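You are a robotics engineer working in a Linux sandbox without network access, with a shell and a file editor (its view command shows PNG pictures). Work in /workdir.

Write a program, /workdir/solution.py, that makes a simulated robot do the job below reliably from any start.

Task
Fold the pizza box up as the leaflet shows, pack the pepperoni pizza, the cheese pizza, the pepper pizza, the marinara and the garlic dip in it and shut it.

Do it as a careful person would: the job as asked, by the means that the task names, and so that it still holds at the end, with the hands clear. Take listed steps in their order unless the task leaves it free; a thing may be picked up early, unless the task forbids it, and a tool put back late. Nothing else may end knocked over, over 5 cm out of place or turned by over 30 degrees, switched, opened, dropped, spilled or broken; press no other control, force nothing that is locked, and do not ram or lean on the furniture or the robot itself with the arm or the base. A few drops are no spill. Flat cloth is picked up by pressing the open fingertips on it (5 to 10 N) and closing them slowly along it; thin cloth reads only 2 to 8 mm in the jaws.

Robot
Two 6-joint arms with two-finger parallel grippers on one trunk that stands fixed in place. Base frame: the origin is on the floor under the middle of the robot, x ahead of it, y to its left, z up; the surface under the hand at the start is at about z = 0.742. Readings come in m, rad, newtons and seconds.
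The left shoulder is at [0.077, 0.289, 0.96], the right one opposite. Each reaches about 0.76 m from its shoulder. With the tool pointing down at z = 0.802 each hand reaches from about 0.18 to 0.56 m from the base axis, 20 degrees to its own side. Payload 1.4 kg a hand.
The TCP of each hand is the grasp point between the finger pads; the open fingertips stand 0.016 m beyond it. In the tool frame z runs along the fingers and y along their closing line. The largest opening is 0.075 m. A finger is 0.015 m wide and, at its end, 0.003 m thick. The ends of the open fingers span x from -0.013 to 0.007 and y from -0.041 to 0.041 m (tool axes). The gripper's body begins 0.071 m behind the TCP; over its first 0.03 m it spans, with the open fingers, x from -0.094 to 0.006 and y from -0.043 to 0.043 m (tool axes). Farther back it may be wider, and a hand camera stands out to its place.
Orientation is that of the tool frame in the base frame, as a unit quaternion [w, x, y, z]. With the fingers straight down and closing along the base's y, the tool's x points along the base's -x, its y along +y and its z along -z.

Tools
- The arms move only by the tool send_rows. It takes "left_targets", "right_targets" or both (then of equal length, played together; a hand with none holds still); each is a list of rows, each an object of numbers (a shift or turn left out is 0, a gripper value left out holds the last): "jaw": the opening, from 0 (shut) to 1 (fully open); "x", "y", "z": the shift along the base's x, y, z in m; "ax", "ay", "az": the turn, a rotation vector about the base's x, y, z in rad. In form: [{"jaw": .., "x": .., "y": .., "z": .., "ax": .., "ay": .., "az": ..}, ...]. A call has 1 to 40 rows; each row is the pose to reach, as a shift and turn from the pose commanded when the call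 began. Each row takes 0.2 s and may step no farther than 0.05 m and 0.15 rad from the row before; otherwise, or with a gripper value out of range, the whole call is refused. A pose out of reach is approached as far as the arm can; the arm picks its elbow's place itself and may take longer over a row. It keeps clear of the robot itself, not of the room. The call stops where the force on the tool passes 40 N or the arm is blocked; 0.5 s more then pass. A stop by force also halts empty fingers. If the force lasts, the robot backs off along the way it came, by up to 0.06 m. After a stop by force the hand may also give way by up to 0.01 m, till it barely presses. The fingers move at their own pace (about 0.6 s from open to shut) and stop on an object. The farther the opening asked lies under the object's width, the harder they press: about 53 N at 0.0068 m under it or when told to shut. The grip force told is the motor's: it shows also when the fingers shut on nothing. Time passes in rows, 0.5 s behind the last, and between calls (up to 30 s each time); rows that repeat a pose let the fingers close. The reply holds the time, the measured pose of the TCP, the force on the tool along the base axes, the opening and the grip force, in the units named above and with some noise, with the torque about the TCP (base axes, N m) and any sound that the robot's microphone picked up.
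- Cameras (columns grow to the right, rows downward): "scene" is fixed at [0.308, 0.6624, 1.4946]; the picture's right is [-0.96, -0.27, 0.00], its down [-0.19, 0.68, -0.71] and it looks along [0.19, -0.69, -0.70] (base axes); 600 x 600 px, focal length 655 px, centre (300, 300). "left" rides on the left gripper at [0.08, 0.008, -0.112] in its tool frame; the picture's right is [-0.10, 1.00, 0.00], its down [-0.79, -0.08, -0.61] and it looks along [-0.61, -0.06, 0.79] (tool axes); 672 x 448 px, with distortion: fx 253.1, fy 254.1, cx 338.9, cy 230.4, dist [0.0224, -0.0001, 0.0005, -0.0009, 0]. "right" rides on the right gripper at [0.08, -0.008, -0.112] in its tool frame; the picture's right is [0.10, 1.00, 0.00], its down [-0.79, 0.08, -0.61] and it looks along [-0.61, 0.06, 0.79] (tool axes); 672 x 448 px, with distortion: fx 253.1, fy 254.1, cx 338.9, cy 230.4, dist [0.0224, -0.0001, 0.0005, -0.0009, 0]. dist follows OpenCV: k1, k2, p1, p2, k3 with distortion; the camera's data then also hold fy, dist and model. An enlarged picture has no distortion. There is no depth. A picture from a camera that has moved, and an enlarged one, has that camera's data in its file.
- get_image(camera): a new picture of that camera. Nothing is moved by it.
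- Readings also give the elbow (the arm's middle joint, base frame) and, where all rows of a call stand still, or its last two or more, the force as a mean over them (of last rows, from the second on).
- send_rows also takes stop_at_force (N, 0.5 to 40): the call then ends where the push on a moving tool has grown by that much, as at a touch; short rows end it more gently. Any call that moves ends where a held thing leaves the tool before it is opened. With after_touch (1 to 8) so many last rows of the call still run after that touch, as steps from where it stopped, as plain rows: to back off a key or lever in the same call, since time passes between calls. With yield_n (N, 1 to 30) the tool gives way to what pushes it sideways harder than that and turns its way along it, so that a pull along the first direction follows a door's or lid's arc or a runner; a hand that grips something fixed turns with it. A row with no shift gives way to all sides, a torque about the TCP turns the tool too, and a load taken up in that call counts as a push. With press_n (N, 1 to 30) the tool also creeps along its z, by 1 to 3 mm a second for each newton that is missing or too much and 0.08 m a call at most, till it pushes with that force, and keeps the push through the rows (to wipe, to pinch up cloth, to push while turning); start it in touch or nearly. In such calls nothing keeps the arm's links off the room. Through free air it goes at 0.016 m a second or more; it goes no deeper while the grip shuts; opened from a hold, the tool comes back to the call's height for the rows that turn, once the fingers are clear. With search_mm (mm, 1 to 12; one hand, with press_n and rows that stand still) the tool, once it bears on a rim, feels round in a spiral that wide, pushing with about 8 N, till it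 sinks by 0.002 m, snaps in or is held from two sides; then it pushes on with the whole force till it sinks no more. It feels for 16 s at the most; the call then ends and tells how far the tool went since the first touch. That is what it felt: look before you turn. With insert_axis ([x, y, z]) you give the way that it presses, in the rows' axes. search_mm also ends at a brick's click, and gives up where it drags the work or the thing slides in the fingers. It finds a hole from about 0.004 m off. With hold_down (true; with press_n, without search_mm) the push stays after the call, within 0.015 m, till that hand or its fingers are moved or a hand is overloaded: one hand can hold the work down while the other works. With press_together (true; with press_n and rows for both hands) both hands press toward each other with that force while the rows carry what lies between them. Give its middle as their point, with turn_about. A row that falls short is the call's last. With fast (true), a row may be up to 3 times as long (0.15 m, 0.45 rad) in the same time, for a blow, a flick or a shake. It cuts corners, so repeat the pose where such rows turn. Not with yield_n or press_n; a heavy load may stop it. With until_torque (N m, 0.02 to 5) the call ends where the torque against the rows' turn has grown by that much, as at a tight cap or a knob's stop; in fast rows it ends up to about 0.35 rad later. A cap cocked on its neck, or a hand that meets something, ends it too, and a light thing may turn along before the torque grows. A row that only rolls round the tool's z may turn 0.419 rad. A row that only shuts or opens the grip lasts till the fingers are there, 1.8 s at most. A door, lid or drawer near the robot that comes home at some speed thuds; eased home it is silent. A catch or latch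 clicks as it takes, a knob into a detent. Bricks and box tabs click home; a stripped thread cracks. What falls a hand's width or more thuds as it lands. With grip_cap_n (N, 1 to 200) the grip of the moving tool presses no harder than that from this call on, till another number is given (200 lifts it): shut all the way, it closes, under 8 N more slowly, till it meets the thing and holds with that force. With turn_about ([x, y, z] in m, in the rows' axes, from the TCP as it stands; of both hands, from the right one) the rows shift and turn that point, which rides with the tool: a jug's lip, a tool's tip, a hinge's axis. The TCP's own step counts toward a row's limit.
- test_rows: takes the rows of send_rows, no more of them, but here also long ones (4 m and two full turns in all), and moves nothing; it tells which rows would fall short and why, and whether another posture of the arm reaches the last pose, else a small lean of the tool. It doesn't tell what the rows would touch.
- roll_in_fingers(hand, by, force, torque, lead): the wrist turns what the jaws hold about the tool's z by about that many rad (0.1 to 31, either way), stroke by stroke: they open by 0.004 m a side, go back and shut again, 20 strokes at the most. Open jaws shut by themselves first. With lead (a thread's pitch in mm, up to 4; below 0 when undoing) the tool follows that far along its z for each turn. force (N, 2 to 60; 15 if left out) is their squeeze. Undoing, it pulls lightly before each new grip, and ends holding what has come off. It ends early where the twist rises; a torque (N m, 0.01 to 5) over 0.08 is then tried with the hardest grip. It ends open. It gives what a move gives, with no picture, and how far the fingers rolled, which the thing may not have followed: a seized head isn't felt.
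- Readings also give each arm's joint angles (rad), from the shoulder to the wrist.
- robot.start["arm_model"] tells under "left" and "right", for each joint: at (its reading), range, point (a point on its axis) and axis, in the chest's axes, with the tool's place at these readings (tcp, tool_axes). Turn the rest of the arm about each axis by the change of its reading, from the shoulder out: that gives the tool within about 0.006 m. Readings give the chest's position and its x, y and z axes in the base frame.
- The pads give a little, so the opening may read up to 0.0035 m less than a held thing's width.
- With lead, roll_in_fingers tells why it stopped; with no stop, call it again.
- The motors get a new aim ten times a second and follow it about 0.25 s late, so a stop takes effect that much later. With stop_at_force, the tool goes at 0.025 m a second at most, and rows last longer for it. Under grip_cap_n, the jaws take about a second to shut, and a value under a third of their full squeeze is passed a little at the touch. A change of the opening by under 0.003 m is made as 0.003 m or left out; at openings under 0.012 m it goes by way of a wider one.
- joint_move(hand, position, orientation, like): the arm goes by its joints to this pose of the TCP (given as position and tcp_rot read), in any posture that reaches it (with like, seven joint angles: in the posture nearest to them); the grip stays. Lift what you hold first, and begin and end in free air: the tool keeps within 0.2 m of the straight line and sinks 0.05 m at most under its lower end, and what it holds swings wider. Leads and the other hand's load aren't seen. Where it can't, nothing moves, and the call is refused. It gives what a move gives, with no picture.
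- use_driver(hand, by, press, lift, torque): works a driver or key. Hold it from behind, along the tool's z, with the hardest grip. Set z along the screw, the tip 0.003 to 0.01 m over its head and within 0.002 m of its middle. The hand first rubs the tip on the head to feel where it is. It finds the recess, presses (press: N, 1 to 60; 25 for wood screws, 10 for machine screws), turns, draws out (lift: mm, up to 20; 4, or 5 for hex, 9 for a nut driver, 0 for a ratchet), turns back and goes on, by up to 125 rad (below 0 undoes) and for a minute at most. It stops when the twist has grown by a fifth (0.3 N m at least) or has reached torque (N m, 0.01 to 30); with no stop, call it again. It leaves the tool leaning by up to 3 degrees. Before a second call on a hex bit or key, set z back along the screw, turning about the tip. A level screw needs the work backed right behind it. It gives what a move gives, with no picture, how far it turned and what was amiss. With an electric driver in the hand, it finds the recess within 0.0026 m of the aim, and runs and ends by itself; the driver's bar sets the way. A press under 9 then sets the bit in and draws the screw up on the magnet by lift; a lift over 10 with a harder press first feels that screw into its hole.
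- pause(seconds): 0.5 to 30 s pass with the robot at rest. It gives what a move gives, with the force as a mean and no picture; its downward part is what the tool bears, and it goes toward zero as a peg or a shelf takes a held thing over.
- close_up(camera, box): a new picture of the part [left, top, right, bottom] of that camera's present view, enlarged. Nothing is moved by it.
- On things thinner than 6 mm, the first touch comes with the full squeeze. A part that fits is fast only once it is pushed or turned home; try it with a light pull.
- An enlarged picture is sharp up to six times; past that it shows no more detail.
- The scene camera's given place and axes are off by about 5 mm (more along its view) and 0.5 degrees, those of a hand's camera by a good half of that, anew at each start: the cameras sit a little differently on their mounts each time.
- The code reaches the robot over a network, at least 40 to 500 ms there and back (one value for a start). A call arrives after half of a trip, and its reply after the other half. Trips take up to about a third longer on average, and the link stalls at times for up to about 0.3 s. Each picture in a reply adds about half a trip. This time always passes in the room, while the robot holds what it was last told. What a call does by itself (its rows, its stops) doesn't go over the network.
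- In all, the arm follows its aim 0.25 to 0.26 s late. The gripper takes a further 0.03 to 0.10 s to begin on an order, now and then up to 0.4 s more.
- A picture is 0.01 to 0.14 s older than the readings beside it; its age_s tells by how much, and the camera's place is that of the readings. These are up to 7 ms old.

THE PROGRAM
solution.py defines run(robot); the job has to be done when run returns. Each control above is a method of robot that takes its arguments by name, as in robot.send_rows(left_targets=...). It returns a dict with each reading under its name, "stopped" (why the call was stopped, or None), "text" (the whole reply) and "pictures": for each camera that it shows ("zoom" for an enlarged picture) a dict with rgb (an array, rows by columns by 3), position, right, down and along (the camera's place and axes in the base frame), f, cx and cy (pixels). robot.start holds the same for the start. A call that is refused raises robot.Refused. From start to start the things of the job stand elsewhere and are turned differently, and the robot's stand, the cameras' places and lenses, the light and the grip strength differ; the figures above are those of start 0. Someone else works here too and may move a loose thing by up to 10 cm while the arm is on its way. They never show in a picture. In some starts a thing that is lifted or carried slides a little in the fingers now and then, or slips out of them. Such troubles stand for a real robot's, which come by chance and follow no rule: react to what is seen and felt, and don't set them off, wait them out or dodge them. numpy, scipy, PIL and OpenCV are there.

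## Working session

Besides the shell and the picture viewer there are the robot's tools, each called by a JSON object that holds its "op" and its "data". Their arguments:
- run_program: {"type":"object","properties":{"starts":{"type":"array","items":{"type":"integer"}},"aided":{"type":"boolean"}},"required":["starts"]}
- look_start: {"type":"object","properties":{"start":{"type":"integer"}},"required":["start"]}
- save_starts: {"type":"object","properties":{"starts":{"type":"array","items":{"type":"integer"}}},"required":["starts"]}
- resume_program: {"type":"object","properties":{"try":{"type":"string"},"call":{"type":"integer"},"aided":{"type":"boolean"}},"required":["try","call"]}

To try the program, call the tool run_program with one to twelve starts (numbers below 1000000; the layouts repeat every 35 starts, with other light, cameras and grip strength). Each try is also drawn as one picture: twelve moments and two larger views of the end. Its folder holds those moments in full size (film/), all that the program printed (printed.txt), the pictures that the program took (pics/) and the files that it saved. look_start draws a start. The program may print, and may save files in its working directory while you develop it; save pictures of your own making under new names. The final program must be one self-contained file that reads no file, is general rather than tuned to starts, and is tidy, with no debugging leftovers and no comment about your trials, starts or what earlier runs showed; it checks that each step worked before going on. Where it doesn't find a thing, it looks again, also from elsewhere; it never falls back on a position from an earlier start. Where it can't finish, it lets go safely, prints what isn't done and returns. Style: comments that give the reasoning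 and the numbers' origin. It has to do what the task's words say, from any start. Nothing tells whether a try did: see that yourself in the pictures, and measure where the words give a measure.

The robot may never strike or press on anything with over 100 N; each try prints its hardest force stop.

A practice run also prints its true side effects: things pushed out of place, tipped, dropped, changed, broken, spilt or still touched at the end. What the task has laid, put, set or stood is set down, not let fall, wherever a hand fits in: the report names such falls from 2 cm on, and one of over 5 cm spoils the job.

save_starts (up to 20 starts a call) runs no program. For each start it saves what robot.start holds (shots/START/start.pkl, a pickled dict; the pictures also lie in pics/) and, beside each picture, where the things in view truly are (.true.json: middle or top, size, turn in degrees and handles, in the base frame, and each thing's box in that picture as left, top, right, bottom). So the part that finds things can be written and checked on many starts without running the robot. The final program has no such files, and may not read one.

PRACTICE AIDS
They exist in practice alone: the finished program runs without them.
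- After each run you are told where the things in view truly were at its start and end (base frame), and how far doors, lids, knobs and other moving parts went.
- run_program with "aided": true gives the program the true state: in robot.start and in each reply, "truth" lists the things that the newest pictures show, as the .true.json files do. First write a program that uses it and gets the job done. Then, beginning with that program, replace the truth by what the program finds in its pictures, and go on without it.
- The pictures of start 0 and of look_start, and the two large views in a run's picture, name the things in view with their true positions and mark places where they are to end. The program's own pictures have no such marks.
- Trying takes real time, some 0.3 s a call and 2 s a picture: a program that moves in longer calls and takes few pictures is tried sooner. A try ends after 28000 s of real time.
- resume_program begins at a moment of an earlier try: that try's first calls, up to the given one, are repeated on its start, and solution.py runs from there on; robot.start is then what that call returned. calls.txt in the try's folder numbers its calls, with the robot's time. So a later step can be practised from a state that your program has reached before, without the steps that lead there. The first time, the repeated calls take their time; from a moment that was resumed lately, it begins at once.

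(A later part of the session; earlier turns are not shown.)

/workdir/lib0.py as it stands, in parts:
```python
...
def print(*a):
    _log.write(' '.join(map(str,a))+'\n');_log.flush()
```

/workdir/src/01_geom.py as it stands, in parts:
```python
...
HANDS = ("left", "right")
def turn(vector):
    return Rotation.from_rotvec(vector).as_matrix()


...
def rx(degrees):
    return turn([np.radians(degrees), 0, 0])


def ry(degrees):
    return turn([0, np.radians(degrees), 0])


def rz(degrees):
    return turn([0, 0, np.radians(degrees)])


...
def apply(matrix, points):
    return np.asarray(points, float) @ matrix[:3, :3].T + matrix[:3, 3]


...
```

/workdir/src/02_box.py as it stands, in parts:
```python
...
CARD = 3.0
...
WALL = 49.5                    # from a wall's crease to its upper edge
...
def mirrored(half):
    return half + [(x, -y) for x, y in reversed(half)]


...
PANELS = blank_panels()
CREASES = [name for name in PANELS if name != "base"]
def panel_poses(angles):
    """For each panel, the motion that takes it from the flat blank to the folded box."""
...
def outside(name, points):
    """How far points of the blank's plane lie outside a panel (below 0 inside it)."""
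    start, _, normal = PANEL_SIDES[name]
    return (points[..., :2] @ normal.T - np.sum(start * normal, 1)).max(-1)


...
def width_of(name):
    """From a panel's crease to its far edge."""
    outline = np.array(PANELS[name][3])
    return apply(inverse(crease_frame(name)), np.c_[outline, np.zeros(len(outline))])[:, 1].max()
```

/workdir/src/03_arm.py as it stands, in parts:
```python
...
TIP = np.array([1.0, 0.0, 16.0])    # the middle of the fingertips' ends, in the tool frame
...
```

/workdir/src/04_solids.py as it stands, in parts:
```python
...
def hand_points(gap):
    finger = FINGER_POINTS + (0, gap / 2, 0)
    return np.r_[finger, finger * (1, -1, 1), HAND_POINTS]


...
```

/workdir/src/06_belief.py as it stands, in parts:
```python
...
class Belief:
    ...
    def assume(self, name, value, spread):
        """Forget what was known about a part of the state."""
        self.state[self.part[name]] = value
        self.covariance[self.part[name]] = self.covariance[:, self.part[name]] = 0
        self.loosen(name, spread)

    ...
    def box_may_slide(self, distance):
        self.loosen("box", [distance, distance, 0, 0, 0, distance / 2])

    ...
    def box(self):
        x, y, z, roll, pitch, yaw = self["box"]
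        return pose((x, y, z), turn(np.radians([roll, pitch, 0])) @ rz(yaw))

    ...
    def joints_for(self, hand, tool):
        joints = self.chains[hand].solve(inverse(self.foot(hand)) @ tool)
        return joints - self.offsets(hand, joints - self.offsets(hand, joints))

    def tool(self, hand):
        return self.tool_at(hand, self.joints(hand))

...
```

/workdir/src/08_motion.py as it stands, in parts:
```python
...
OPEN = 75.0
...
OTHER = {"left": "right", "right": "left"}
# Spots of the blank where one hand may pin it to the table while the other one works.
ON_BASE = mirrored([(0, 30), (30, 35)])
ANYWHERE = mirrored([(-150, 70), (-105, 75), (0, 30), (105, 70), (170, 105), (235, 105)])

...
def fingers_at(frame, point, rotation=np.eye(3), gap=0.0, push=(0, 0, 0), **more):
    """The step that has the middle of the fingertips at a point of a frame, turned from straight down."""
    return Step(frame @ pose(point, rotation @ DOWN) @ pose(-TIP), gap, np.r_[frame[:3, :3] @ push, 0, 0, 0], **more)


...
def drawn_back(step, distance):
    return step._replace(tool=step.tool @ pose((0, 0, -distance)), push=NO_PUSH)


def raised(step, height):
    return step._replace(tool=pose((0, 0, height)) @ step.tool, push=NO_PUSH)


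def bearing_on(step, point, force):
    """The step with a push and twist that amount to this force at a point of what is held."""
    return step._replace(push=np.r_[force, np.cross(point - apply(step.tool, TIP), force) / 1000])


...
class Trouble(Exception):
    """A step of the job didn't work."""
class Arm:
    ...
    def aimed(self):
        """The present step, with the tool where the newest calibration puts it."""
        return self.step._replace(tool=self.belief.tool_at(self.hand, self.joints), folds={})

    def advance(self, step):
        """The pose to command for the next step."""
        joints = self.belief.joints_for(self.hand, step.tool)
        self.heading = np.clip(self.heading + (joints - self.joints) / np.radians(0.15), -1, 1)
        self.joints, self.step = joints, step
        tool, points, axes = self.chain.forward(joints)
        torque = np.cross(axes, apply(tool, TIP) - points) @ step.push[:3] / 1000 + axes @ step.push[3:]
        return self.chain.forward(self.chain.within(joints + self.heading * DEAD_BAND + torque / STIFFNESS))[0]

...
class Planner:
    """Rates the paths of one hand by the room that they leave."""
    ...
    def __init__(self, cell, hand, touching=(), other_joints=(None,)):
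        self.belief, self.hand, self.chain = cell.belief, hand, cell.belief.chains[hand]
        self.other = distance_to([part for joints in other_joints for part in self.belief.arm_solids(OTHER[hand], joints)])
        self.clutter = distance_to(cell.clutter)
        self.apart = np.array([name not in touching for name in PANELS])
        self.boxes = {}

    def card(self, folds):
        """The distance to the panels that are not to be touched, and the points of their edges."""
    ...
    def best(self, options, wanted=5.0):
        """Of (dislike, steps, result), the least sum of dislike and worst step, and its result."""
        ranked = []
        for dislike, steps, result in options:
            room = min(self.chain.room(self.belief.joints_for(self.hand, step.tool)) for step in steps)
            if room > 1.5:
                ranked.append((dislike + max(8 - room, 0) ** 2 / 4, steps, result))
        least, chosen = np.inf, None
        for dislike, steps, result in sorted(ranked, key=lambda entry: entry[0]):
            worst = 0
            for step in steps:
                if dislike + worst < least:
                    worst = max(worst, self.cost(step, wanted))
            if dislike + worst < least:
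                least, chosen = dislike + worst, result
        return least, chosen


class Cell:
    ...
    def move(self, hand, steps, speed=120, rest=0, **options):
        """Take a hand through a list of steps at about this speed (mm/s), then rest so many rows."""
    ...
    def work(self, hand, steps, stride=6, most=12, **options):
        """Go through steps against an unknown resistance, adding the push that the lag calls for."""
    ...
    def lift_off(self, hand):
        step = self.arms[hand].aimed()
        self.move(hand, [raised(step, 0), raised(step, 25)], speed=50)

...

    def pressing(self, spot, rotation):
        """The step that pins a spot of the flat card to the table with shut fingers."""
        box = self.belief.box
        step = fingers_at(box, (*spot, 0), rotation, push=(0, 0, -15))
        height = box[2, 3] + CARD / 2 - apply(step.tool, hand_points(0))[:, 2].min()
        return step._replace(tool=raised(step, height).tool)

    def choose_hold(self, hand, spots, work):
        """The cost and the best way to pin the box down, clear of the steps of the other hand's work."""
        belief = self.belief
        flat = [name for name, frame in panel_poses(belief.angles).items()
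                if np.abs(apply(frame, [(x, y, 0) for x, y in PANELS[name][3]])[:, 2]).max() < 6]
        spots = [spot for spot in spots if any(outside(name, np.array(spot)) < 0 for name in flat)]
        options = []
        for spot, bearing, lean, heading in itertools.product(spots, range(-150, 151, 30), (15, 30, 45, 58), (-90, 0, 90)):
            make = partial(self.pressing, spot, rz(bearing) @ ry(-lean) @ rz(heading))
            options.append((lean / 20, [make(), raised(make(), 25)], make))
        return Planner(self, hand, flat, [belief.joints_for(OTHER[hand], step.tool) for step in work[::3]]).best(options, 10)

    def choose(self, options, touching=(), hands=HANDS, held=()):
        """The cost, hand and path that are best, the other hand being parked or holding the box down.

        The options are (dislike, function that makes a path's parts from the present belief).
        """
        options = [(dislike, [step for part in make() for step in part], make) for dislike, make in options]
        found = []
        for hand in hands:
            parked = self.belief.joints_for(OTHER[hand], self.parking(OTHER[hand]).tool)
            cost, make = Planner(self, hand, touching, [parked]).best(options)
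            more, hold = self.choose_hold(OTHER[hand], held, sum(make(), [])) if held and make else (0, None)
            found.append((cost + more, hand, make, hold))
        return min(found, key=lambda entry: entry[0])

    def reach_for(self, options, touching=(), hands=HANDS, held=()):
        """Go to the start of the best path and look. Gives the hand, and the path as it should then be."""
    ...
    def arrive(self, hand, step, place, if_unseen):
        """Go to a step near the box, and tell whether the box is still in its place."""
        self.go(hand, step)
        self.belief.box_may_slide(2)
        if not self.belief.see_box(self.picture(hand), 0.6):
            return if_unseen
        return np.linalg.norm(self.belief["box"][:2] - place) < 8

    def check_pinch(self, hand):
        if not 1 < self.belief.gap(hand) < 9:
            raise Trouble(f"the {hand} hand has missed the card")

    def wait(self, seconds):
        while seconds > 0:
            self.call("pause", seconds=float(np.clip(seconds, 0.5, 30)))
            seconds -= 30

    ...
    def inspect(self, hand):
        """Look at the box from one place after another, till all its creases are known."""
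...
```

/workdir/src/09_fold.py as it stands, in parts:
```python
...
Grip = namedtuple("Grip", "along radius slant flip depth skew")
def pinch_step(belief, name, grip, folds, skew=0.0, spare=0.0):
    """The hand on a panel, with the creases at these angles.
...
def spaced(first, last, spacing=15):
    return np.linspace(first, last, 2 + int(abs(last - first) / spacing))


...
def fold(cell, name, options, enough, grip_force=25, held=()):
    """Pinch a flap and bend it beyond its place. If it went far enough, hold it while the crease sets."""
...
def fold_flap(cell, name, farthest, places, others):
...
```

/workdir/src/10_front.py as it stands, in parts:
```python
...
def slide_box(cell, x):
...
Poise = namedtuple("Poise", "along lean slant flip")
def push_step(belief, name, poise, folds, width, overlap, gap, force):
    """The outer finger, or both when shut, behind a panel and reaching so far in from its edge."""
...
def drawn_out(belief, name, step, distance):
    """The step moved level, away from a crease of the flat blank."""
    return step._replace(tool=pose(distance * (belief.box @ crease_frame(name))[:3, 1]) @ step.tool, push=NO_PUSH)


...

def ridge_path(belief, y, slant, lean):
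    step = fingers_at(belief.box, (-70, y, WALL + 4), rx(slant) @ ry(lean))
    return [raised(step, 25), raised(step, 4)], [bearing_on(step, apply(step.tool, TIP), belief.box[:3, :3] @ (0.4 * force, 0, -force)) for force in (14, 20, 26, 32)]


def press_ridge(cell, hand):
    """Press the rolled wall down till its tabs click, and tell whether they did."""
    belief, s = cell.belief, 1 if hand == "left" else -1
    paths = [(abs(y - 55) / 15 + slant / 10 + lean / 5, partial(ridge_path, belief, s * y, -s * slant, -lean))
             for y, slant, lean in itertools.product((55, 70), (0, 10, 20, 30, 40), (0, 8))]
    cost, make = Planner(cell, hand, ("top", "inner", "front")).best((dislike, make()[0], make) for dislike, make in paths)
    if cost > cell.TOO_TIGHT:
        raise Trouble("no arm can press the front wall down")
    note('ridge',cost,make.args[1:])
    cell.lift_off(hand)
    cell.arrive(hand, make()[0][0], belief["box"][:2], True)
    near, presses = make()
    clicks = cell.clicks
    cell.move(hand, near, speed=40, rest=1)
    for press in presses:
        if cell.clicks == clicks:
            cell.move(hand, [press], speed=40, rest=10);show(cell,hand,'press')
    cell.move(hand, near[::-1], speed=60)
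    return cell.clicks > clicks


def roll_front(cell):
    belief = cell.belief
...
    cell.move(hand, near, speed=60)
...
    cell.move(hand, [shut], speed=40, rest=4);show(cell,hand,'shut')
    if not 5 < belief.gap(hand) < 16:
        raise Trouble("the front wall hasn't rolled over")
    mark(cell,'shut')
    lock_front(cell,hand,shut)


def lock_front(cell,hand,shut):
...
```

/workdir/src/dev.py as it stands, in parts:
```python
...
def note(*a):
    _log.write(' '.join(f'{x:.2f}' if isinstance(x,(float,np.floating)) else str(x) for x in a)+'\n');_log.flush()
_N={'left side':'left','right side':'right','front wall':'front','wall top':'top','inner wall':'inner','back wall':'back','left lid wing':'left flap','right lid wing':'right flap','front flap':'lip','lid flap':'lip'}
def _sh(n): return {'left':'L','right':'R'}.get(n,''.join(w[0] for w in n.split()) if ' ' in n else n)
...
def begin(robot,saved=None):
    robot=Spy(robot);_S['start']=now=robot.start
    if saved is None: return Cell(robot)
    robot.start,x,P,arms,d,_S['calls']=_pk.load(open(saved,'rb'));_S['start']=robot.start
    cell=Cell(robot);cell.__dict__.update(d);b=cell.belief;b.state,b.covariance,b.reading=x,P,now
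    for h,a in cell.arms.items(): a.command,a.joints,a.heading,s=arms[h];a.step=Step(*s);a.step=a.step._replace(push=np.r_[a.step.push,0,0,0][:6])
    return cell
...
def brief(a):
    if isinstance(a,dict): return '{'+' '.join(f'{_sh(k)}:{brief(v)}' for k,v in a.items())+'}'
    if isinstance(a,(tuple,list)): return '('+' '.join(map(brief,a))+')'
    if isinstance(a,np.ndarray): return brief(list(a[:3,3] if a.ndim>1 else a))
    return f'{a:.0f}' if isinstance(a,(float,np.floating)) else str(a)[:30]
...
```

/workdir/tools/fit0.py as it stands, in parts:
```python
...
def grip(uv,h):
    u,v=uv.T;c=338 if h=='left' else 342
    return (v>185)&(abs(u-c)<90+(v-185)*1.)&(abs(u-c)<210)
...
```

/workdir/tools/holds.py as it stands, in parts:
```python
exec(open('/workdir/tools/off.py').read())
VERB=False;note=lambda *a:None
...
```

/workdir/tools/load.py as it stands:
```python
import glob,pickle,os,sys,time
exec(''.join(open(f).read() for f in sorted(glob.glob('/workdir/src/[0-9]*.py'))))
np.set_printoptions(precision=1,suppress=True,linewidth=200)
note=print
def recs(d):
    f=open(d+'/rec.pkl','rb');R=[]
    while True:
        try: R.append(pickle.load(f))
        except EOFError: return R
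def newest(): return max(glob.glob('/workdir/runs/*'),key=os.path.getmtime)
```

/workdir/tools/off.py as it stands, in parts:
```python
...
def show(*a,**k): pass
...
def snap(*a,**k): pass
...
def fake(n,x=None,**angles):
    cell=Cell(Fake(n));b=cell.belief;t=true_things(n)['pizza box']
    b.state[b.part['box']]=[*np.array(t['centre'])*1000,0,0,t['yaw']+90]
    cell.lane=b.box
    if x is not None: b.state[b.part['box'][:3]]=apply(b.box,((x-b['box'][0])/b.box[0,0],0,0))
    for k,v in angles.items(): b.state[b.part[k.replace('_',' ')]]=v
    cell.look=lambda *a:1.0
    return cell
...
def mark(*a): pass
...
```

```bash
cd /workdir
cp runs/043_start10/mark_shut.pkl m.pkl
cat > exp.py <<'E'
@guarded
def run(robot):
    cell=begin(robot,'/workdir/m.pkl');belief=b=cell.belief
    shut=cell.arms['left'].aimed()
    for name, angle in {"front":90,"top":57,"inner":123, "left front ear": 90, "right front ear": 90, "left": 88, "right": 88}.items():
        belief.assume(name, angle, 2)
    make=partial(ridge_path,b,-55,30,0)
    cell.lift_off('right');cell.arrive('right', make()[0][0], belief["box"][:2], True)
    near,presses=make();show(cell,'left','wait')
    cell.move('right',near,speed=40,rest=1)
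    for f in (14,24,32):
        cell.move('right',[bearing_on(presses[0],apply(presses[0].tool,TIP),(.15*f,0,-f))],speed=40,rest=10);show(cell,'right','press')
    for f in (18,24,30):
        if cell.clicks: break
        cell.move('left',[bearing_on(shut,apply(shut.tool,TIP),(0,0,-f))],speed=40,rest=10);show(cell,'left','both')
    mark(cell,'pressed')
    cell.move('right',near[::-1],speed=60)
    free = raised(shut, 0)._replace(gap=25 , squeeze=False)
    cell.move('left', [raised(shut, 0), free, drawn_back(free, 65)], speed=60)
    for name, angle in zip(("front", "top", "inner"), (90, 83, 97)): belief.assume(name, angle, 1)
    cell.inspect('left');mark(cell,'front')
E
./mk
```

```text
(no output)
```

{"op": "resume_program", "data": {"try": "043_start10", "call": 287, "aided": true}}

```text
start 10: the program ran to its end; ended at 894 s after 17 calls; force stops 0; side effects: none; picture: runs/044_start10/film.png
truly, at the start (base frame, m): pizza box middle [0.381, -0.158, 0.737], turned -94.0 degrees; pepperoni pizza middle [0.582, 0.08, 0.753], turned -96.0 degrees; pizza box inside top [0.383, -0.158, 0.738], turned -94.0 degrees; cheese pizza middle [0.509, 0.088, 0.753], turned -94.0 degrees; pepper pizza middle [0.435, 0.096, 0.753], turned -97.0 degrees; marinara middle [0.368, 0.144, 0.754], turned -96.0 degrees; garlic dip middle [0.359, 0.065, 0.754], turned -96.0 degrees; orange t-shirt middle [0.399, 0.347, 0.762], its own corners (two of the hem, then the upper outer ends) [[0.416, 0.289, 0.741], [0.373, 0.32, 0.737], [0.434, 0.352, 0.736], [0.254, 0.362, 0.742]], the middle of its top edge [0.366, 0.391, 0.737], 20% lying open; pizza box left front ear middle [0.286, -0.036, 0.737], turned to -0.0 degrees (shut 90.0, open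 0.0); pizza box wall top middle [0.252, -0.15, 0.737], turned to -0.0 degrees (shut 90.0, open 0.0); pizza box front wall middle [0.28, -0.152, 0.737], turned to -0.0 degrees (shut 90.0, open 0.0); pizza box inner wall middle [0.225, -0.148, 0.737], turned to 0.0 degrees (shut 90.0, open 0.0); wooden serving board middle [0.468, 0.093, 0.739], turned -96.0 degrees; pizza box left side middle [0.388, -0.042, 0.737], turned to 0.0 degrees (shut 90.0, open 0.0); pizza box right front ear middle [0.271, -0.268, 0.737], turned to -0.0 degrees (shut 90.0, open 0.0); yo-yo middle [0.592, 0.209, 0.751], turned -96.0 degrees
truly, at the end (base frame, m): pizza box middle [0.412, -0.139, 0.737], turned -98.0 degrees; pepperoni pizza middle [0.582, 0.08, 0.753], turned -96.0 degrees; pizza box inside top [0.414, -0.139, 0.738], turned -98.0 degrees; cheese pizza middle [0.509, 0.088, 0.753], turned -94.0 degrees; pepper pizza middle [0.435, 0.096, 0.753], turned -97.0 degrees; garlic dip middle [0.359, 0.065, 0.754], turned -96.0 degrees; pizza box inner wall middle [0.329, -0.128, 0.786], turned to 88.7 degrees (shut 90.0, open 0.0); pizza box wall top middle [0.306, -0.124, 0.779], turned to 30.6 degrees (shut 90.0, open 0.0); pizza box left front ear middle [0.346, -0.067, 0.762], turned to 86.6 degrees (shut 90.0, open 0.0); pizza box front wall middle [0.321, -0.126, 0.756], turned to 52.1 degrees (shut 90.0, open 0.0); pizza box left side middle [0.424, -0.048, 0.761], turned to 89.0 degrees (shut 90.0, open 0.0); pizza box right front ear middle [0.329, -0.191, 0.762], turned to 86.3 degrees (shut 90.0, open 0.0); folded orange t-shirt middle [0.282, -0.418, 0.766], turned -99.0 degrees; pizza box right side middle [0.399, -0.23, 0.761], turned to 88.6 degrees (shut 90.0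, open 0.0); pizza box left back ear middle [0.497, -0.085, 0.762], turned to 81.6 degrees (shut 90.0, open 0.0); folded orange t-shirt middle [0.28, -0.427, 0.746], turned -100.0 degrees
truly, parts that move: pizza box left front ear turns from 90 (shut) to 0 (open) degrees: -0 at the start, -0 to 90 on the way, 86.6 at the end; pizza box wall top turns from 90 (shut) to 0 (open) degrees: -0 at the start, -0 to 60.2 on the way, 30.6 at the end; pizza box front wall turns from 90 (shut) to 0 (open) degrees: -0 at the start, -0 to 90.7 on the way, 52.1 at the end; pizza box inner wall turns from 90 (shut) to 0 (open) degrees: 0 at the start, 0 to 135.5 on the way, 88.7 at the end; pizza box left side turns from 90 (shut) to 0 (open) degrees: 0 at the start, 0 to 89 on the way, 89 at the end; pizza box right front ear turns from 90 (shut) to 0 (open) degrees: -0 at the start, -0 to 90 on the way, 86.3 at the end; pizza box right side turns from 90 (shut) to 0 (open) degrees: 86.6 at the start, 84.3 to 89 on the way, 88.6 at the end; pizza box right back ear turns from 90 (shut) to 0 (open) degrees: 75.9 at the start, 75.9 to 75.9 on the way, 75.9 at the end
```

```bash
cd /workdir && ./last | grep -v "work \["
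```

```text
runs/044_start10
  look 290_right q=0.95 E dbox=[-1.3  3.3 -0.2  0.2] T front=91 inner=122 L=89 lbe=82 lfe=90 R=89 rbe=76 rfe=90 top=57 box=(417 -163 737 y-4 t0)
#290 wait l tip [-75.9  -0.8  25.9] err [-1.5 -1.2  2. ] F [-0.6  0.7 11.6] gap 8.1/42 
#292 press r tip [-69.4 -57.6  52.3] err [ 0.6 -2.6 -1.2] F [ 0.2  0.5 12.6] gap 0.0/10 T inner=121 top=58
#293 press r tip [-69.  -58.1  51.1] err [ 1.  -3.1 -2.4] F [-2.   0.3 23.6] gap 0.0/10 
#294 press r tip [-68.5 -58.7  50. ] err [ 1.5 -3.7 -3.5] F [-3.4  0.7 31.1] gap 0.0/10 T front=90 inner=120 top=59
#295 both l tip [-77.    1.6  22.8] err [-2.7  1.2 -1.1] F [ 2.9 -1.5 15.6] gap 8.1/42 
#296 both l tip [-79.    2.8  20.4] err [-4.6  2.3 -3.5] F [ 2.3 -0.5 20.4] gap 8.3/42 T top=60
#297 both l tip [-80.8   5.5  14. ] err [-6.5  5.  -9.9] F [ 2.4 -1.7 25.5] gap 8.3/42 T inner=119
MARK pressed call 298 t 877.60
  look 303_left q=0.06/0.31front,L,R/0.31front,L,R/0.81/0.81front E front=90(52) top=83(31) inner=97(89) rfe=90(86) T front=52 inner=89 lfe=87 rfe=86 top=31 box=(412 -139 737 y-8 t0)
MARK front call 304 t 894.40
0
```

```bash
cd /workdir && cat > exp.py <<'E'
def fine(t=''):
    T=_S['truth'];f,p,i=[T[k]['now'] for k in('front','top','inner')]
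    P=panel_poses({**{k:0 for k in CREASES},'front':f,'top':p,'inner':i})['inner']
    note('   ',t,f,p,i,'tab',*apply(P,(-182.3,0,0))[[0,2]])
@guarded
def run(robot):
    cell=begin(robot,'/workdir/m.pkl');belief=b=cell.belief
    shut=cell.arms['left'].aimed()
    for name, angle in {"front":90,"top":57,"inner":123, "left front ear": 90, "right front ear": 90, "left": 88, "right": 88}.items():
        belief.assume(name, angle, 2)
    make=partial(ridge_path,b,-55,30,0)
    cell.lift_off('right');cell.arrive('right', make()[0][0], belief["box"][:2], True)
    near,presses=make();show(cell,'left','wait');fine()
    cell.move('right',near,speed=40,rest=1)
    P=lambda f:cell.move('right',[bearing_on(presses[0],apply(presses[0].tool,TIP),(.15*f,0,-f))],speed=40,rest=8)
    P(8);fine('8')
    cell.move('left',[raised(shut,0),raised(shut,0)._replace(gap=13,squeeze=False)],speed=40,rest=4);fine('open');show(cell,'left')
    for f in (16,24,32):
        P(f);fine(f)
    for cap in (7,12,20,35):
        if cell.clicks: break
        cell.move('left',[raised(shut,0)],speed=40,rest=12,grip_cap_n=cap);fine(f'cap{cap}');show(cell,'left')
    mark(cell,'pressed')
    cell.move('right',near[::-1],speed=60)
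    free = raised(shut, 0)._replace(gap=25 , squeeze=False)
    cell.move('left', [raised(shut, 0), free, drawn_back(free, 65)], speed=60)
    for name, angle in zip(("front", "top", "inner"), (90, 83, 97)): belief.assume(name, angle, 1)
    cell.inspect('left');mark(cell,'front')
E
./mk
```

```text
(no output)
```

{"op": "resume_program", "data": {"try": "043_start10", "call": 287, "aided": true}}

```text
start 10: the program ran to its end; ended at 914 s after 26 calls; force stops 0; side effects: none; picture: runs/045_start10/film.png
truly, at the start (base frame, m): pizza box middle [0.381, -0.158, 0.737], turned -94.0 degrees; pepperoni pizza middle [0.582, 0.08, 0.753], turned -96.0 degrees; pizza box inside top [0.383, -0.158, 0.738], turned -94.0 degrees; cheese pizza middle [0.509, 0.088, 0.753], turned -94.0 degrees; pepper pizza middle [0.435, 0.096, 0.753], turned -97.0 degrees; marinara middle [0.368, 0.144, 0.754], turned -96.0 degrees; garlic dip middle [0.359, 0.065, 0.754], turned -96.0 degrees; orange t-shirt middle [0.399, 0.347, 0.762], its own corners (two of the hem, then the upper outer ends) [[0.416, 0.289, 0.741], [0.373, 0.32, 0.737], [0.434, 0.352, 0.736], [0.254, 0.362, 0.742]], the middle of its top edge [0.366, 0.391, 0.737], 20% lying open; pizza box left front ear middle [0.286, -0.036, 0.737], turned to -0.0 degrees (shut 90.0, open 0.0); pizza box wall top middle [0.252, -0.15, 0.737], turned to -0.0 degrees (shut 90.0, open 0.0); pizza box front wall middle [0.28, -0.152, 0.737], turned to -0.0 degrees (shut 90.0, open 0.0); pizza box inner wall middle [0.225, -0.148, 0.737], turned to 0.0 degrees (shut 90.0, open 0.0); wooden serving board middle [0.468, 0.093, 0.739], turned -96.0 degrees; pizza box left side middle [0.388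, -0.042, 0.737], turned to 0.0 degrees (shut 90.0, open 0.0); pizza box right front ear middle [0.271, -0.268, 0.737], turned to -0.0 degrees (shut 90.0, open 0.0); yo-yo middle [0.592, 0.209, 0.751], turned -96.0 degrees
truly, at the end (base frame, m): pizza box middle [0.411, -0.13, 0.737], turned -99.0 degrees; pepperoni pizza middle [0.582, 0.08, 0.753], turned -96.0 degrees; pizza box inside top [0.413, -0.131, 0.738], turned -99.0 degrees; cheese pizza middle [0.509, 0.088, 0.753], turned -94.0 degrees; pepper pizza middle [0.435, 0.096, 0.753], turned -97.0 degrees; pizza box left back ear middle [0.497, -0.078, 0.762], turned to 81.6 degrees (shut 90.0, open 0.0); pizza box left side middle [0.425, -0.04, 0.761], turned to 89.0 degrees (shut 90.0, open 0.0); pizza box back wall middle [0.511, -0.146, 0.737], turned to -0.0 degrees (shut 90.0, open 0.0); pizza box right back ear middle [0.48, -0.207, 0.762], turned to 75.8 degrees (shut 90.0, open 0.0); pizza box inner wall middle [0.329, -0.118, 0.786], turned to 85.0 degrees (shut 90.0, open 0.0); folded orange t-shirt middle [0.282, -0.418, 0.766], turned -99.0 degrees; pizza box right side middle [0.397, -0.221, 0.761], turned to 89.0 degrees (shut 90.0, open 0.0); pizza box front wall middle [0.32, -0.116, 0.756], turned to 52.1 degrees (shut 90.0, open 0.0); folded orange t-shirt middle [0.28, -0.427, 0.746], turned -100.0 degrees; pizza box wall top middle [0.305, -0.114, 0.779], turned to 34.9 degrees (shut 90.0, open 0.0); pizza box left lid wing middle [0.625, -0.056, 0.737], turned to 0.1 degrees (shut 90.0, open 0.0)
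truly, parts that move: pizza box left front ear turns from 90 (shut) to 0 (open) degrees: -0 at the start, -0 to 90 on the way, 86.6 at the end; pizza box wall top turns from 90 (shut) to 0 (open) degrees: -0 at the start, -0 to 70.5 on the way, 34.9 at the end; pizza box front wall turns from 90 (shut) to 0 (open) degrees: -0 at the start, -0 to 90.7 on the way, 52.1 at the end; pizza box inner wall turns from 90 (shut) to 0 (open) degrees: 0 at the start, 0 to 126.2 on the way, 85 at the end; pizza box left side turns from 90 (shut) to 0 (open) degrees: 0 at the start, 0 to 89 on the way, 89 at the end; pizza box right front ear turns from 90 (shut) to 0 (open) degrees: -0 at the start, -0 to -0 on the way, -0 at the end; pizza box right back ear turns from 90 (shut) to 0 (open) degrees: 75.9 at the start, 75.8 to 75.9 on the way, 75.8 at the end; pizza box right side turns from 90 (shut) to 0 (open) degrees: 88.9 at the start, 88.9 to 89 on the way, 89 at the end
```

```bash
cd /workdir && ./last | grep -v "work \["
```

```text
runs/045_start10
  look 290_right q=0.96 E dbox=[-1.5  4.4 -0.2  0.1] T front=91 inner=122 L=89 lbe=82 lfe=90 R=89 rbe=76 top=57 box=(417 -164 737 y-4 t0)
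#290 wait l tip [-75.6  -0.9  25.9] err [-1.4 -1.2  2. ] F [-0.4  0.7 12.5] gap 8.1/42 
     90.60 57.20 122.00 tab -70.14 3.07
    8 90.60 57.70 121.60 tab -70.20 3.02
    open 90.40 55.60 116.00 tab -63.67 3.73
#293  l tip [-72.1  -2.9  28.9] err [ 2.1 -3.2  5. ] F [1.  1.  0.2] gap 13.0/1 T front=90 inner=116 top=56 box=(417 -163 737 y-4 t0)
    16 90.50 55.50 115.00 tab -62.72 3.86
    24 90.50 70.40 101.60 tab -63.24 2.12
    32 90.50 70.50 101.40 tab -63.15 2.12
    cap7 90.50 70.00 102.80 tab -63.94 2.07
#297  l tip [-71.5  -2.7  28.9] err [ 2.6 -3.   4.9] F [-0.3  1.3  2. ] gap 11.8/6 T inner=103 top=70
    cap12 90.50 69.90 103.00 tab -64.03 2.08
#298  l tip [-71.6  -2.7  28.9] err [ 2.5 -3.   4.9] F [-1.3  1.   2.2] gap 11.5/9 
    cap20 90.50 69.60 103.60 tab -64.31 2.08
#299  l tip [-71.6  -2.7  28.9] err [ 2.6 -3.   4.9] F [-2.3  0.1  2.1] gap 11.2/20 T inner=104
    cap35 90.40 68.60 111.30 tab -70.16 1.90
#300  l tip [-72.6  -2.5  28.9] err [ 1.6 -2.8  4.9] F [0.6 2.5 5.1] gap 8.7/28 T inner=111 top=69
MARK pressed call 301 t 885.40
  look 306_left q=0.02/0.02front,L,lbe/0.63/0.84front,lbe,rbe E front=90?(52) top=83(35) inner=97(85) T front=52 inner=85 lfe=87 top=35 box=(411 -130 737 y-9 t0)
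  look 308_left q=0.93 E front=90?(52) top=83(35) inner=97(85) dbox=[ 1.1  3.9 -0.3  0.6] 
  look 310_left q=0.88 E front=90?(52) top=83(35) inner=97(85) 
  look 312_left q=0.93 E front=90?(52) top=83(35) inner=97(85) 
MARK front call 313 t 913.50
0
```

```bash
cd /workdir
python3 - <<'E'
s=open('exp.py').read()
s=s.replace("gap=13,","gap=9.5,").replace("speed=40,rest=4);fine('open')","speed=400,rest=6);fine('open')")
s=s.replace("""    for cap in (7,12,20,35):
        if cell.clicks: break
        cell.move('left',[raised(shut,0)],speed=40,rest=12,grip_cap_n=cap);fine(f'cap{cap}');show(cell,'left')
""","""    for g in (8,11,7,10,20):
        if cell.clicks: break
        cell.move('left',[raised(shut,0)._replace(gap=g,squeeze=False)],speed=400,rest=12);fine(f'gap{g}');show(cell,'left')
""")
open('exp.py','w').write(s)
E
./mk
```

```text
(no output)
```

{"op": "resume_program", "data": {"try": "043_start10", "call": 287, "aided": true}}

```text
start 10: the program ran to its end; ended at 888 s after 17 calls; force stops 0; side effects: none; picture: runs/046_start10/film.png
truly, at the start (base frame, m): pizza box middle [0.381, -0.158, 0.737], turned -94.0 degrees; pepperoni pizza middle [0.582, 0.08, 0.753], turned -96.0 degrees; pizza box inside top [0.383, -0.158, 0.738], turned -94.0 degrees; cheese pizza middle [0.509, 0.088, 0.753], turned -94.0 degrees; pepper pizza middle [0.435, 0.096, 0.753], turned -97.0 degrees; marinara middle [0.368, 0.144, 0.754], turned -96.0 degrees; garlic dip middle [0.359, 0.065, 0.754], turned -96.0 degrees; orange t-shirt middle [0.399, 0.347, 0.762], its own corners (two of the hem, then the upper outer ends) [[0.416, 0.289, 0.741], [0.373, 0.32, 0.737], [0.434, 0.352, 0.736], [0.254, 0.362, 0.742]], the middle of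 its top edge [0.366, 0.391, 0.737], 20% lying open; pizza box left front ear middle [0.286, -0.036, 0.737], turned to -0.0 degrees (shut 90.0, open 0.0); pizza box wall top middle [0.252, -0.15, 0.737], turned to -0.0 degrees (shut 90.0, open 0.0); pizza box front wall middle [0.28, -0.152, 0.737], turned to -0.0 degrees (shut 90.0, open 0.0); pizza box inner wall middle [0.225, -0.148, 0.737], turned to 0.0 degrees (shut 90.0, open 0.0); wooden serving board middle [0.468, 0.093, 0.739], turned -96.0 degrees; pizza box left side middle [0.388, -0.042, 0.737], turned to 0.0 degrees (shut 90.0, open 0.0); pizza box right front ear middle [0.271, -0.268, 0.737], turned to -0.0 degrees (shut 90.0, open 0.0); yo-yo middle [0.592, 0.209, 0.751], turned -96.0 degrees
truly, at the end (base frame, m): pizza box middle [0.418, -0.163, 0.737], turned -94.0 degrees; pepperoni pizza middle [0.582, 0.08, 0.753], turned -96.0 degrees; pizza box inside top [0.419, -0.163, 0.738], turned -94.0 degrees; cheese pizza middle [0.509, 0.088, 0.753], turned -94.0 degrees; pepper pizza middle [0.435, 0.096, 0.753], turned -97.0 degrees; garlic dip middle [0.359, 0.065, 0.754], turned -96.0 degrees; pizza box wall top middle [0.344, -0.158, 0.786], turned to 82.1 degrees (shut 90.0, open 0.0); pizza box left front ear middle [0.349, -0.096, 0.762], turned to 89.6 degrees (shut 90.0, open 0.0); pizza box inner wall middle [0.348, -0.159, 0.763], turned to 97.0 degrees (shut 90.0, open 0.0); pizza box front wall middle [0.341, -0.158, 0.761], turned to 89.5 degrees (shut 90.0, open 0.0); pizza box left side middle [0.424, -0.072, 0.761], turned to 89.0 degrees (shut 90.0, open 0.0); folded orange t-shirt middle [0.282, -0.418, 0.766], turned -99.0 degrees; pizza box right front ear middle [0.34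, -0.221, 0.762], turned to 89.6 degrees (shut 90.0, open 0.0); pizza box left back ear middle [0.499, -0.104, 0.762], turned to 81.7 degrees (shut 90.0, open 0.0); folded orange t-shirt middle [0.28, -0.427, 0.746], turned -100.0 degrees; pizza box right side middle [0.412, -0.255, 0.761], turned to 89.0 degrees (shut 90.0, open 0.0)
truly, parts that move: pizza box left front ear turns from 90 (shut) to 0 (open) degrees: -0 at the start, -0 to 90 on the way, 89.6 at the end; pizza box wall top turns from 90 (shut) to 0 (open) degrees: -0 at the start, -0 to 84.9 on the way, 82.1 at the end; pizza box front wall turns from 90 (shut) to 0 (open) degrees: -0 at the start, -0 to 90.7 on the way, 89.5 at the end; pizza box inner wall turns from 90 (shut) to 0 (open) degrees: 0 at the start, 0 to 126.2 on the way, 97 at the end; pizza box left side turns from 90 (shut) to 0 (open) degrees: 0 at the start, 0 to 89 on the way, 89 at the end; pizza box right front ear turns from 90 (shut) to 0 (open) degrees: -0 at the start, -0 to 89.6 on the way, 89.6 at the end; pizza box right back ear turns from 90 (shut) to 0 (open) degrees: 75.9 at the start, 75.9 to 75.9 on the way, 75.9 at the end; pizza box right side turns from 90 (shut) to 0 (open) degrees: 88.9 at the start, 88.9 to 89 on the way, 89 at the end
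```

```bash
cd /workdir && ./last | grep -v "work \["
```

```text
runs/046_start10
  look 290_right q=0.94 E dbox=[-1.6  3.2 -0.2  0.2] T front=91 inner=122 L=89 lbe=82 lfe=90 R=89 rbe=76 top=57 box=(417 -163 737 y-4 t0)
#290 wait l tip [-75.5  -0.6  26. ] err [-1.4 -1.2  2.1] F [-0.5  0.6 11.5] gap 8.1/42 
     90.60 57.20 122.00 tab -70.14 3.07
    8 90.60 57.60 121.60 tab -70.12 3.03
    open 90.50 55.30 120.70 tab -67.49 3.36
#293  l tip [-72.9  -1.8  28.6] err [ 1.2 -2.4  4.6] F [0.3 0.9 0.1] gap 10.0/4 T front=90 inner=121 top=55
    16 90.50 56.10 120.40 tab -67.87 3.25
  TEXT stopped in row 5 (left hand): the held thing left the tool; the commanded pose is now the measured one
  TEXT heard: click, click
    24 90.50 79.50 100.30 tab -69.73 0.66
    32 90.50 84.40 96.10 tab -70.27 0.10
MARK pressed call 298 t 873.40
  look 303_left q=0.89  T inner=97 top=82 box=(418 -163 737 y-4 t0)
MARK front call 304 t 887.50
0
```

```bash
cd /workdir
python3 - <<'E'
p='src/10_front.py';s=open(p).read()
a=s.index('def ridge_path')
s=s[:a]+'''def ridge_path(belief, y, slant, lean):
    step = fingers_at(belief.box, (-70.5, y, WALL + 4), rx(slant) @ ry(lean))
    return ([raised(step, 25), raised(step, 4)],
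            [bearing_on(step, apply(step.tool, TIP), belief.box[:3, :3] @ (0.15, 0, -1) * force) for force in (8, 24, 33)])


def lock_front(cell, holder, shut):
    """Press the rolled wall down with the other hand till its tabs click, and tell whether they did."""
    belief, hand, s = cell.belief, OTHER[holder], 1 if holder == "right" else -1
    paths = [(abs(y - 55) / 15 + slant / 10 + lean / 5, partial(ridge_path, belief, s * y, -s * slant, -lean))
             for y, slant, lean in itertools.product((55, 70), (0, 10, 20, 30, 40), (0, 8))]
    cost, make = Planner(cell, hand, ("top", "inner", "front")).best((dislike, make()[0], make) for dislike, make in paths)
    if cost > cell.TOO_TIGHT:
        raise Trouble("no arm can press the front wall down")
    note('ridge',cost,make.args[1:])
    cell.lift_off(hand)
    cell.arrive(hand, make()[0][0], belief["box"][:2], True)
    near, (touch, firm, hard) = make()
    cell.move(hand, near + [touch], speed=40, rest=2)
    clicks, loose = cell.clicks, raised(shut, 0)._replace(squeeze=False)
    # Squeezing brings the tabs over their slots but also jams them, so the jaws are set to just
    # over three cards' thickness. Should the tabs miss, the jaws work them to and fro.
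    for gap, press in ((9.5, firm), (9.5, hard), (4, hard), (10, hard), (4, hard), (16, hard)):
        if cell.clicks < clicks + 2:
            cell.move(holder, [loose._replace(gap=gap)], rest=3)
            cell.move(hand, [press], speed=40, rest=12);show(cell,hand,f'press {gap}')
    cell.move(hand, near[::-1], speed=60)
    return cell.clicks > clicks


def roll_front(cell):
    belief = cell.belief
    options = [(abs(y) / 15 + abs(slant - 38) / 4 + (lean + 24) / 4, partial(roll_path, belief, Poise(y, lean, slant, flip)))
               for y, lean, slant, flip in itertools.product((0, -8, 8), (-24, -16, -8), (30, 38, 45), (0, 180))]
    hand, (near, roll, [shut]) = cell.reach_for(options, ("inner", "top", "front"), ["left"], held=ON_BASE)
    cell.move(hand, near, speed=60)
    cell.work(hand, roll, stride=10, most=18, grip_cap_n=45)
    cell.move(hand, [shut], speed=40, rest=10);show(cell,hand,'shut')
    if not 5 < belief.gap(hand) < 16:
        raise Trouble("the front wall hasn't rolled over")
    for name, angle in {**shut.folds, "left front ear": 90, "right front ear": 90, "left": 89, "right": 89}.items():
        belief.assume(name, angle, 1)
    locked = lock_front(cell, hand, shut)
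    free = raised(shut, 0)._replace(gap=25 if locked else OPEN - 1, squeeze=False)
    cell.move(hand, [free, drawn_back(free, 65)], speed=60)
    for name, angle in zip(("front", "top", "inner"), (89.5, 82, 97) if locked else (52, 31, 89)):
        belief.assume(name, angle, 0.5 if locked else 5)
    cell.inspect(hand)
'''
open(p,'w').write(s)
E
cat > /tmp/f1.py <<'E'
exec(open('/workdir/tools/off.py').read());VERB=False
import sys
tray=dict(left=89,right=89,left_front_ear=90,right_front_ear=90,left_back_ear=80,right_back_ear=78,front=90,top=82,inner=97)
def rep(t,r): c,h,m,hold=r;return f"{t} {c:.0f}{h[0]}"+(brief(m.args[2:4]).replace(' ',',') if m else '')
for n in map(int,sys.argv[1:]):
  for x in (290,340,390):
    cell=fake(n,x=x,**tray);b=cell.belief;out=[]
    o=[(abs(along)/30+less/1.5,partial(tip_path,b,wall,Grip(s*along,WALL,s*slant,flip,28,0),'back',88-less)) for (wall,s),along,slant,flip,less in itertools.product(zip(HANDS,(1,-1)),(-20,20),(-35,-50),(0,180),(0,10,20,30))]
    r=cell.choose(o,HANDS);out.append(rep('tip',r)+(str(r[2].args[-1]) if r[2] else ''))
    b.state[b.part['back']]=47
    for name,far in(('lip',125),('left flap',155),('right flap',155)):
        o=[(abs(along)/30+abs(slant)/8,partial(fold_path,b,name,Grip(along,width_of(name),slant,flip,20,skew),far,{})) for along,slant,flip,skew in itertools.product((0,-20,20) if name!='lip' else (-45,45),(0,-15,15,-30,30),(0,180),(45,65))]
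        out.append(rep(name[:5],cell.choose(o,[name,'lid'],held=ON_BASE)))
    print(n,x,' | '.join(out),flush=True)
E
(timeout 550 python3 /tmp/f1.py 10 12 7 > /tmp/a.txt 2>&1 &  timeout 550 python3 /tmp/f1.py 8 14 19 > /tmp/b.txt 2>&1; wait); cat /tmp/a.txt /tmp/b.txt
```

```text
10 290 tip 2865r((20,50,-35,0,28,0),back)58 | lip 96l((-45,43,-30,0,20,65),125) | left  4992r((20,42,-15,0,20,65),155) | right infl
10 340 tip 26r((-20,50,35,180,28,0),back)58 | lip 1460r((-45,43,0,180,20,65),125) | left  4476r((0,42,-15,0,20,65),155) | right infl
10 390 tip 21r((-20,50,50,180,28,0),back)58 | lip 561r((-45,43,0,0,20,65),125) | left  497r((0,42,-15,0,20,65),155) | right infl
12 290 tip 5976r((-20,50,35,180,28,0),back)58 | lip 330r((45,43,0,180,20,65),125) | left  infl | right infl
12 340 tip 26l((20,50,-50,0,28,0),back)58 | lip 115l((-45,43,-15,180,20,65),125) | left  infl | right infl
12 390 tip 21r((-20,50,50,180,28,0),back)58 | lip 115r((45,43,15,0,20,65),125) | left  infl | right infl
7 290 tip 95r((20,50,-35,0,28,0),back)58 | lip 129l((-45,43,-15,180,20,65),125) | left  5093r((20,42,-15,0,20,65),155) | right infl
7 340 tip 21r((20,50,-50,0,28,0),back)58 | lip 742r((-45,43,0,180,20,65),125) | left  892r((20,42,-15,0,20,65),155) | right infl
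7 390 tip 32r((-20,50,50,180,28,0),back)68 | lip 330r((45,43,0,180,20,65),125) | left  498r((0,42,-15,0,20,65),155) | right infl
8 290 tip 643r((20,50,-35,0,28,0),back)58 | lip 3912r((-45,43,0,180,20,65),125) | left  5477r((20,42,-15,0,20,65),155) | right infl
8 340 tip 21r((20,50,-50,0,28,0),back)58 | lip 904r((-45,43,0,180,20,65),125) | left  4455r((0,42,-15,0,20,65),155) | right infl
8 390 tip 30r((-20,50,-50,0,28,0),back)58 | lip 561r((-45,43,0,0,20,65),125) | left  498r((0,42,-15,0,20,65),155) | right infl
14 290 tip 40r((-20,50,35,180,28,0),back)58 | lip 107l((-45,43,-30,0,20,65),125) | left  8267r((0,42,-15,0,20,65),155) | right 1695r((-20,42,15,180,20,65),155)
14 340 tip 1724r((-20,50,50,180,28,0),back)58 | lip 96l((-45,43,-30,0,20,65),125) | left  5954r((0,42,-15,0,20,65),155) | right 310r((-20,42,15,180,20,65),155)
14 390 tip 28r((-20,50,50,180,28,0),back)58 | lip 113r((45,43,0,0,20,65),125) | left  1746r((0,42,-15,0,20,65),155) | right 309r((-20,42,15,180,20,65),155)
19 290 tip 1985r((-20,50,35,180,28,0),back)58 | lip 330l((-45,43,0,0,20,65),125) | left  6579r((0,42,-15,0,20,65),155) | right infl
19 340 tip 789r((-20,50,50,180,28,0),back)58 | lip 128r((45,43,0,0,20,65),125) | left  5731r((0,42,-15,0,20,65),155) | right infl
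19 390 tip 38r((20,50,50,180,28,0),back)58 | lip 45l((-45,43,-30,0,20,65),125) | left  4975r((-20,42,-15,0,20,65),155) | right infl
```

```bash
cd /workdir
python3 - <<'E'
p='src/08_motion.py';s=open(p).read()
a=s.index('    def pressing(self');b=s.index('    def choose(self')
s=s[:a]+'''    def pressing(self, spot, rotation):
        """The step that pins the box to the table, with shut fingers on this spot of it."""
        step = fingers_at(self.belief.box, spot, rotation, push=(0, 0, -15))
        height = apply(self.belief.box, spot)[2] + CARD / 2 - apply(step.tool, hand_points(0))[:, 2].min()
        return step._replace(tool=raised(step, height).tool)

    def choose_hold(self, hand, spots, work):
        """The cost and the best way to pin the box down, clear of the steps of the other hand's work."""
        belief, options = self.belief, []
        frames = panel_poses(belief.angles)
        level = [name for name, frame in frames.items()
                 if np.abs(apply(frame, [(x, y, 0) for x, y in PANELS[name][3]])[:, 2]).max() < 6]
        level += ["front", "top", "inner", "left front ear", "right front ear"] * bool(belief["top"] > 70)
        spots = [apply(frames[name], (*spot, 0)) for spot in spots for name in level if outside(name, np.array(spot)) < 0]
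        for spot, bearing, lean, heading in itertools.product(spots, range(-150, 151, 30), (15, 30, 45, 58), (-90, 0, 90, 180)):
            make = partial(self.pressing, spot, rz(bearing) @ ry(-lean) @ rz(heading))
            step = make()
            options.append((lean / 20, [raised(step, 25), *(step._replace(folds=other.folds) for other in work[::3])], make))
        return Planner(self, hand, level, [belief.joints_for(OTHER[hand], step.tool) for step in work[::3]]).best(options, 10)

'''+s[b:]
s=s.replace('''ON_BASE = mirrored([(0, 30), (30, 35)])
''','''ON_BASE = mirrored([(-25, 35), (5, 30), (30, 35)])
ON_RIDGE = mirrored([(-129, 76)])
''')
s=s.replace('''            room = min(self.chain.room(self.belief.joints_for(self.hand, step.tool)) for step in steps)
            if room > 1.5:
                ranked.append''','''            room = np.inf
            for step in (steps[0], *steps[:0:-1]):
                if room > 1.5:
                    room = min(room, self.chain.room(self.joints(step)))
            if room > 1.5:
                ranked.append''')
s=s.replace('''        joints = self.belief.joints_for(self.hand, step.tool)
        local = hand_points''','''        joints = self.joints(step)
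        local = hand_points''')
s=s.replace('''        self.boxes = {}

''','''        self.boxes, self.postures = {}, {}

    def joints(self, step):
        key = step.tool.tobytes()
        if key not in self.postures:
            self.postures[key] = self.belief.joints_for(self.hand, step.tool)
        return self.postures[key]

''')
open(p,'w').write(s)
E
cat > src/11_lid.py <<'E'


def raise_path(belief, wing, grip, swivel):
    """The wing swivels between the pads, so that the wrist needn't make the whole turn."""
    def step(angle, spare=0):
        return pinch_step(belief, wing, grip._replace(slant=grip.slant + swivel * angle / 90), {"back": angle}, spare=spare)

    around, free = step(belief["back"], 20), step(56, 30)
    return ([drawn_back(around, 50), around], [step(angle) for angle in spaced(belief["back"], 93)],
            [step(angle) for angle in spaced(93, 56)] + [free, drawn_back(free, 60)])


def raise_lid(cell):
    belief = cell.belief
    options = [(swivel / 15, partial(raise_path, belief, side + " flap", Grip(0, 24, s * lean, flip, 10, 0), s * swivel))
               for (side, s), lean, swivel, flip in itertools.product(zip(HANDS, (1, -1)), (0, 12, 24), (0, 20, 40, 55), (0, 180))]
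    hand, (near, up, leave) = cell.reach_for(options, ("left flap", "right flap"), held=ON_BASE)
    cell.move(hand, near, speed=60)
    cell.move(hand, up[:1], rest=4, grip_cap_n=14)
    cell.check_pinch(hand)
    cell.move(hand, up[1:], speed=70);show(cell,hand,'up')
    cell.wait(30);snap(cell,r=250)
    cell.move(hand, leave, speed=70)
    belief.box_may_slide(4)
    belief.assume("back", 54, 10)
    belief.assume("lid", 0, 2)
    cell.inspect(hand)


def fold_lip(cell):
    belief = cell.belief
    options = [(abs(along) / 30 + abs(slant) / 8 + skew / 15 + less / 3,
                partial(fold_path, belief, "lip", Grip(along, width_of("lip"), slant, flip, 22, skew), 135 - less, {}))
               for along, slant, flip, skew, less in itertools.product((0, -30, 30), (0, -15, 15, -30, 30), (0, 180), (25, 40, 55), (0, 15))]
    fold(cell, "lip", options, 180, grip_force=40)


def shut_path(belief, poise):
    def pushing(back, lid):
        return push_step(belief, "lid", poise, {"back": back, "lid": lid}, width_of("lid"), 22, OPEN - 1, 1)

    def tucking(back, ajar, lip, force, off=0):
        """One fingertip on the lid, the other on the lip."""
        folds = {"back": back, "lid": 180 - ajar - back, "lip": lip}
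        panels = panel_poses({**belief.angles, **folds})
        far = apply(panels["lid"], (270 - 30, -poise.along, -CARD / 2))
        near = apply(panels["lip"], (270 + 25, -poise.along, -CARD / 2 - off))
        run, _, rise = far - near
        return fingers_at(belief.box, (far + near) / 2, ry(-np.degrees(np.arctan2(rise, run))) @ rx(poise.slant) @ rz(poise.flip - 90),
                          np.hypot(run, rise), (force, 0, -1), folds=folds)

    rest = belief["lip"]
    swing = [pushing(back, belief["lid"]) for back in spaced(belief["back"], 90)]
    swing += [pushing(90, lid) for lid in spaced(belief["lid"], 58)[1:]]
    behind = drawn_out(belief, "lid", swing[0], 12)
    tuck = [tucking(90, 27, rest, 0, off=10), tucking(90, 24, rest, 0), tucking(85, 23, 105, 3), tucking(86, 12, 103, 3)]
    return [drawn_back(behind, 75), behind], swing, tuck


def shut_lid(cell):
    belief = cell.belief
    options = [(abs(poise.along) / 15 + abs(poise.lean - 10) / 10 + abs(poise.slant) / 10, partial(shut_path, belief, poise))
               for poise in itertools.starmap(Poise, itertools.product((0, -20, 20), (0, 10, 20), (0, -20, 20), (0, 180)))]
    hand, (near, swing, tuck) = cell.reach_for(options, ("lid", "lip", "inner", "top"), held=ON_RIDGE)
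    cell.move(hand, near, speed=60)
    cell.work(hand, swing, stride=25, most=4)
    snap(cell)
    cell.work(hand, tuck, stride=8, most=6, grip_cap_n=20)
    snap(cell)
    return hand
E
cp runs/046_start10/mark_front.pkl m.pkl
cat > exp.py <<'E'
@guarded
def run(robot):
    cell=begin(robot,'/workdir/m.pkl');b=cell.belief
    slide_box(cell,270)
    for side in HANDS: fold_flap(cell,side+' flap',155,(0,-15,15),{})
    mark(cell,'wings')
    slide_box(cell,360);mark(cell,'slid')
    raise_lid(cell);mark(cell,'raised')
    fold_lip(cell);mark(cell,'lip')
    h=shut_lid(cell);mark(cell,'tucked')
E
time ./dry | tail -12; ./mk
```

```text
  > room 11(J4@10) trunk 89@0 other 378@10 card 24@7 clutter -2@1 /11 cost 3
chose right 2.8 prise_path (right flap 42 40 0 0 180) None
  > room 19(J3@12) trunk 74@9 other 304@12 card -1@1 clutter 1@1 /21 cost 45
chose right 45.4 fold_path (right flap (0 42 28 180 12 70) 155 {}) None
  > room 21(J3@6) trunk 42@1 other 269@0 card 5@2 clutter 45@5 /7 cost 0
chose right 0.2 slide_path (left (35 50 0 0 25 0) (360 -155 737)) None
  no: left (left flap (0 24 0 180 10 0) 20) room -32(J4@0) trunk 3@9 other 116@15 card -1@9 clutter 42@9 /16
  no: left (left flap (0 24 0 180 10 0) 40) room -32(J4@0) trunk 44@1 other 105@15 card 10@14 clutter 49@1 /16
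  no: left (left flap (0 24 0 180 10 0) 55) room -32(J4@0) trunk 44@1 other 101@15 card 10@14 clutter 49@1 /16
  no: right (right flap (0 24 0 180 10 0) -20) room -10(J4@0) trunk -21@9 other 389@9 card 11@14 clutter 38@1 /16
  no: right (right flap (0 24 0 180 10 0) -40) room -10(J4@0) trunk 19@9 other 399@12 card 0@9 clutter 38@1 /16
  no: right (right flap (0 24 0 180 10 0) -55) room -10(J4@0) trunk 59@9 other 399@11 card -13@9 clutter 38@1 /16
real	0m3.899s
user	0m3.951s
sys	0m0.080s
```

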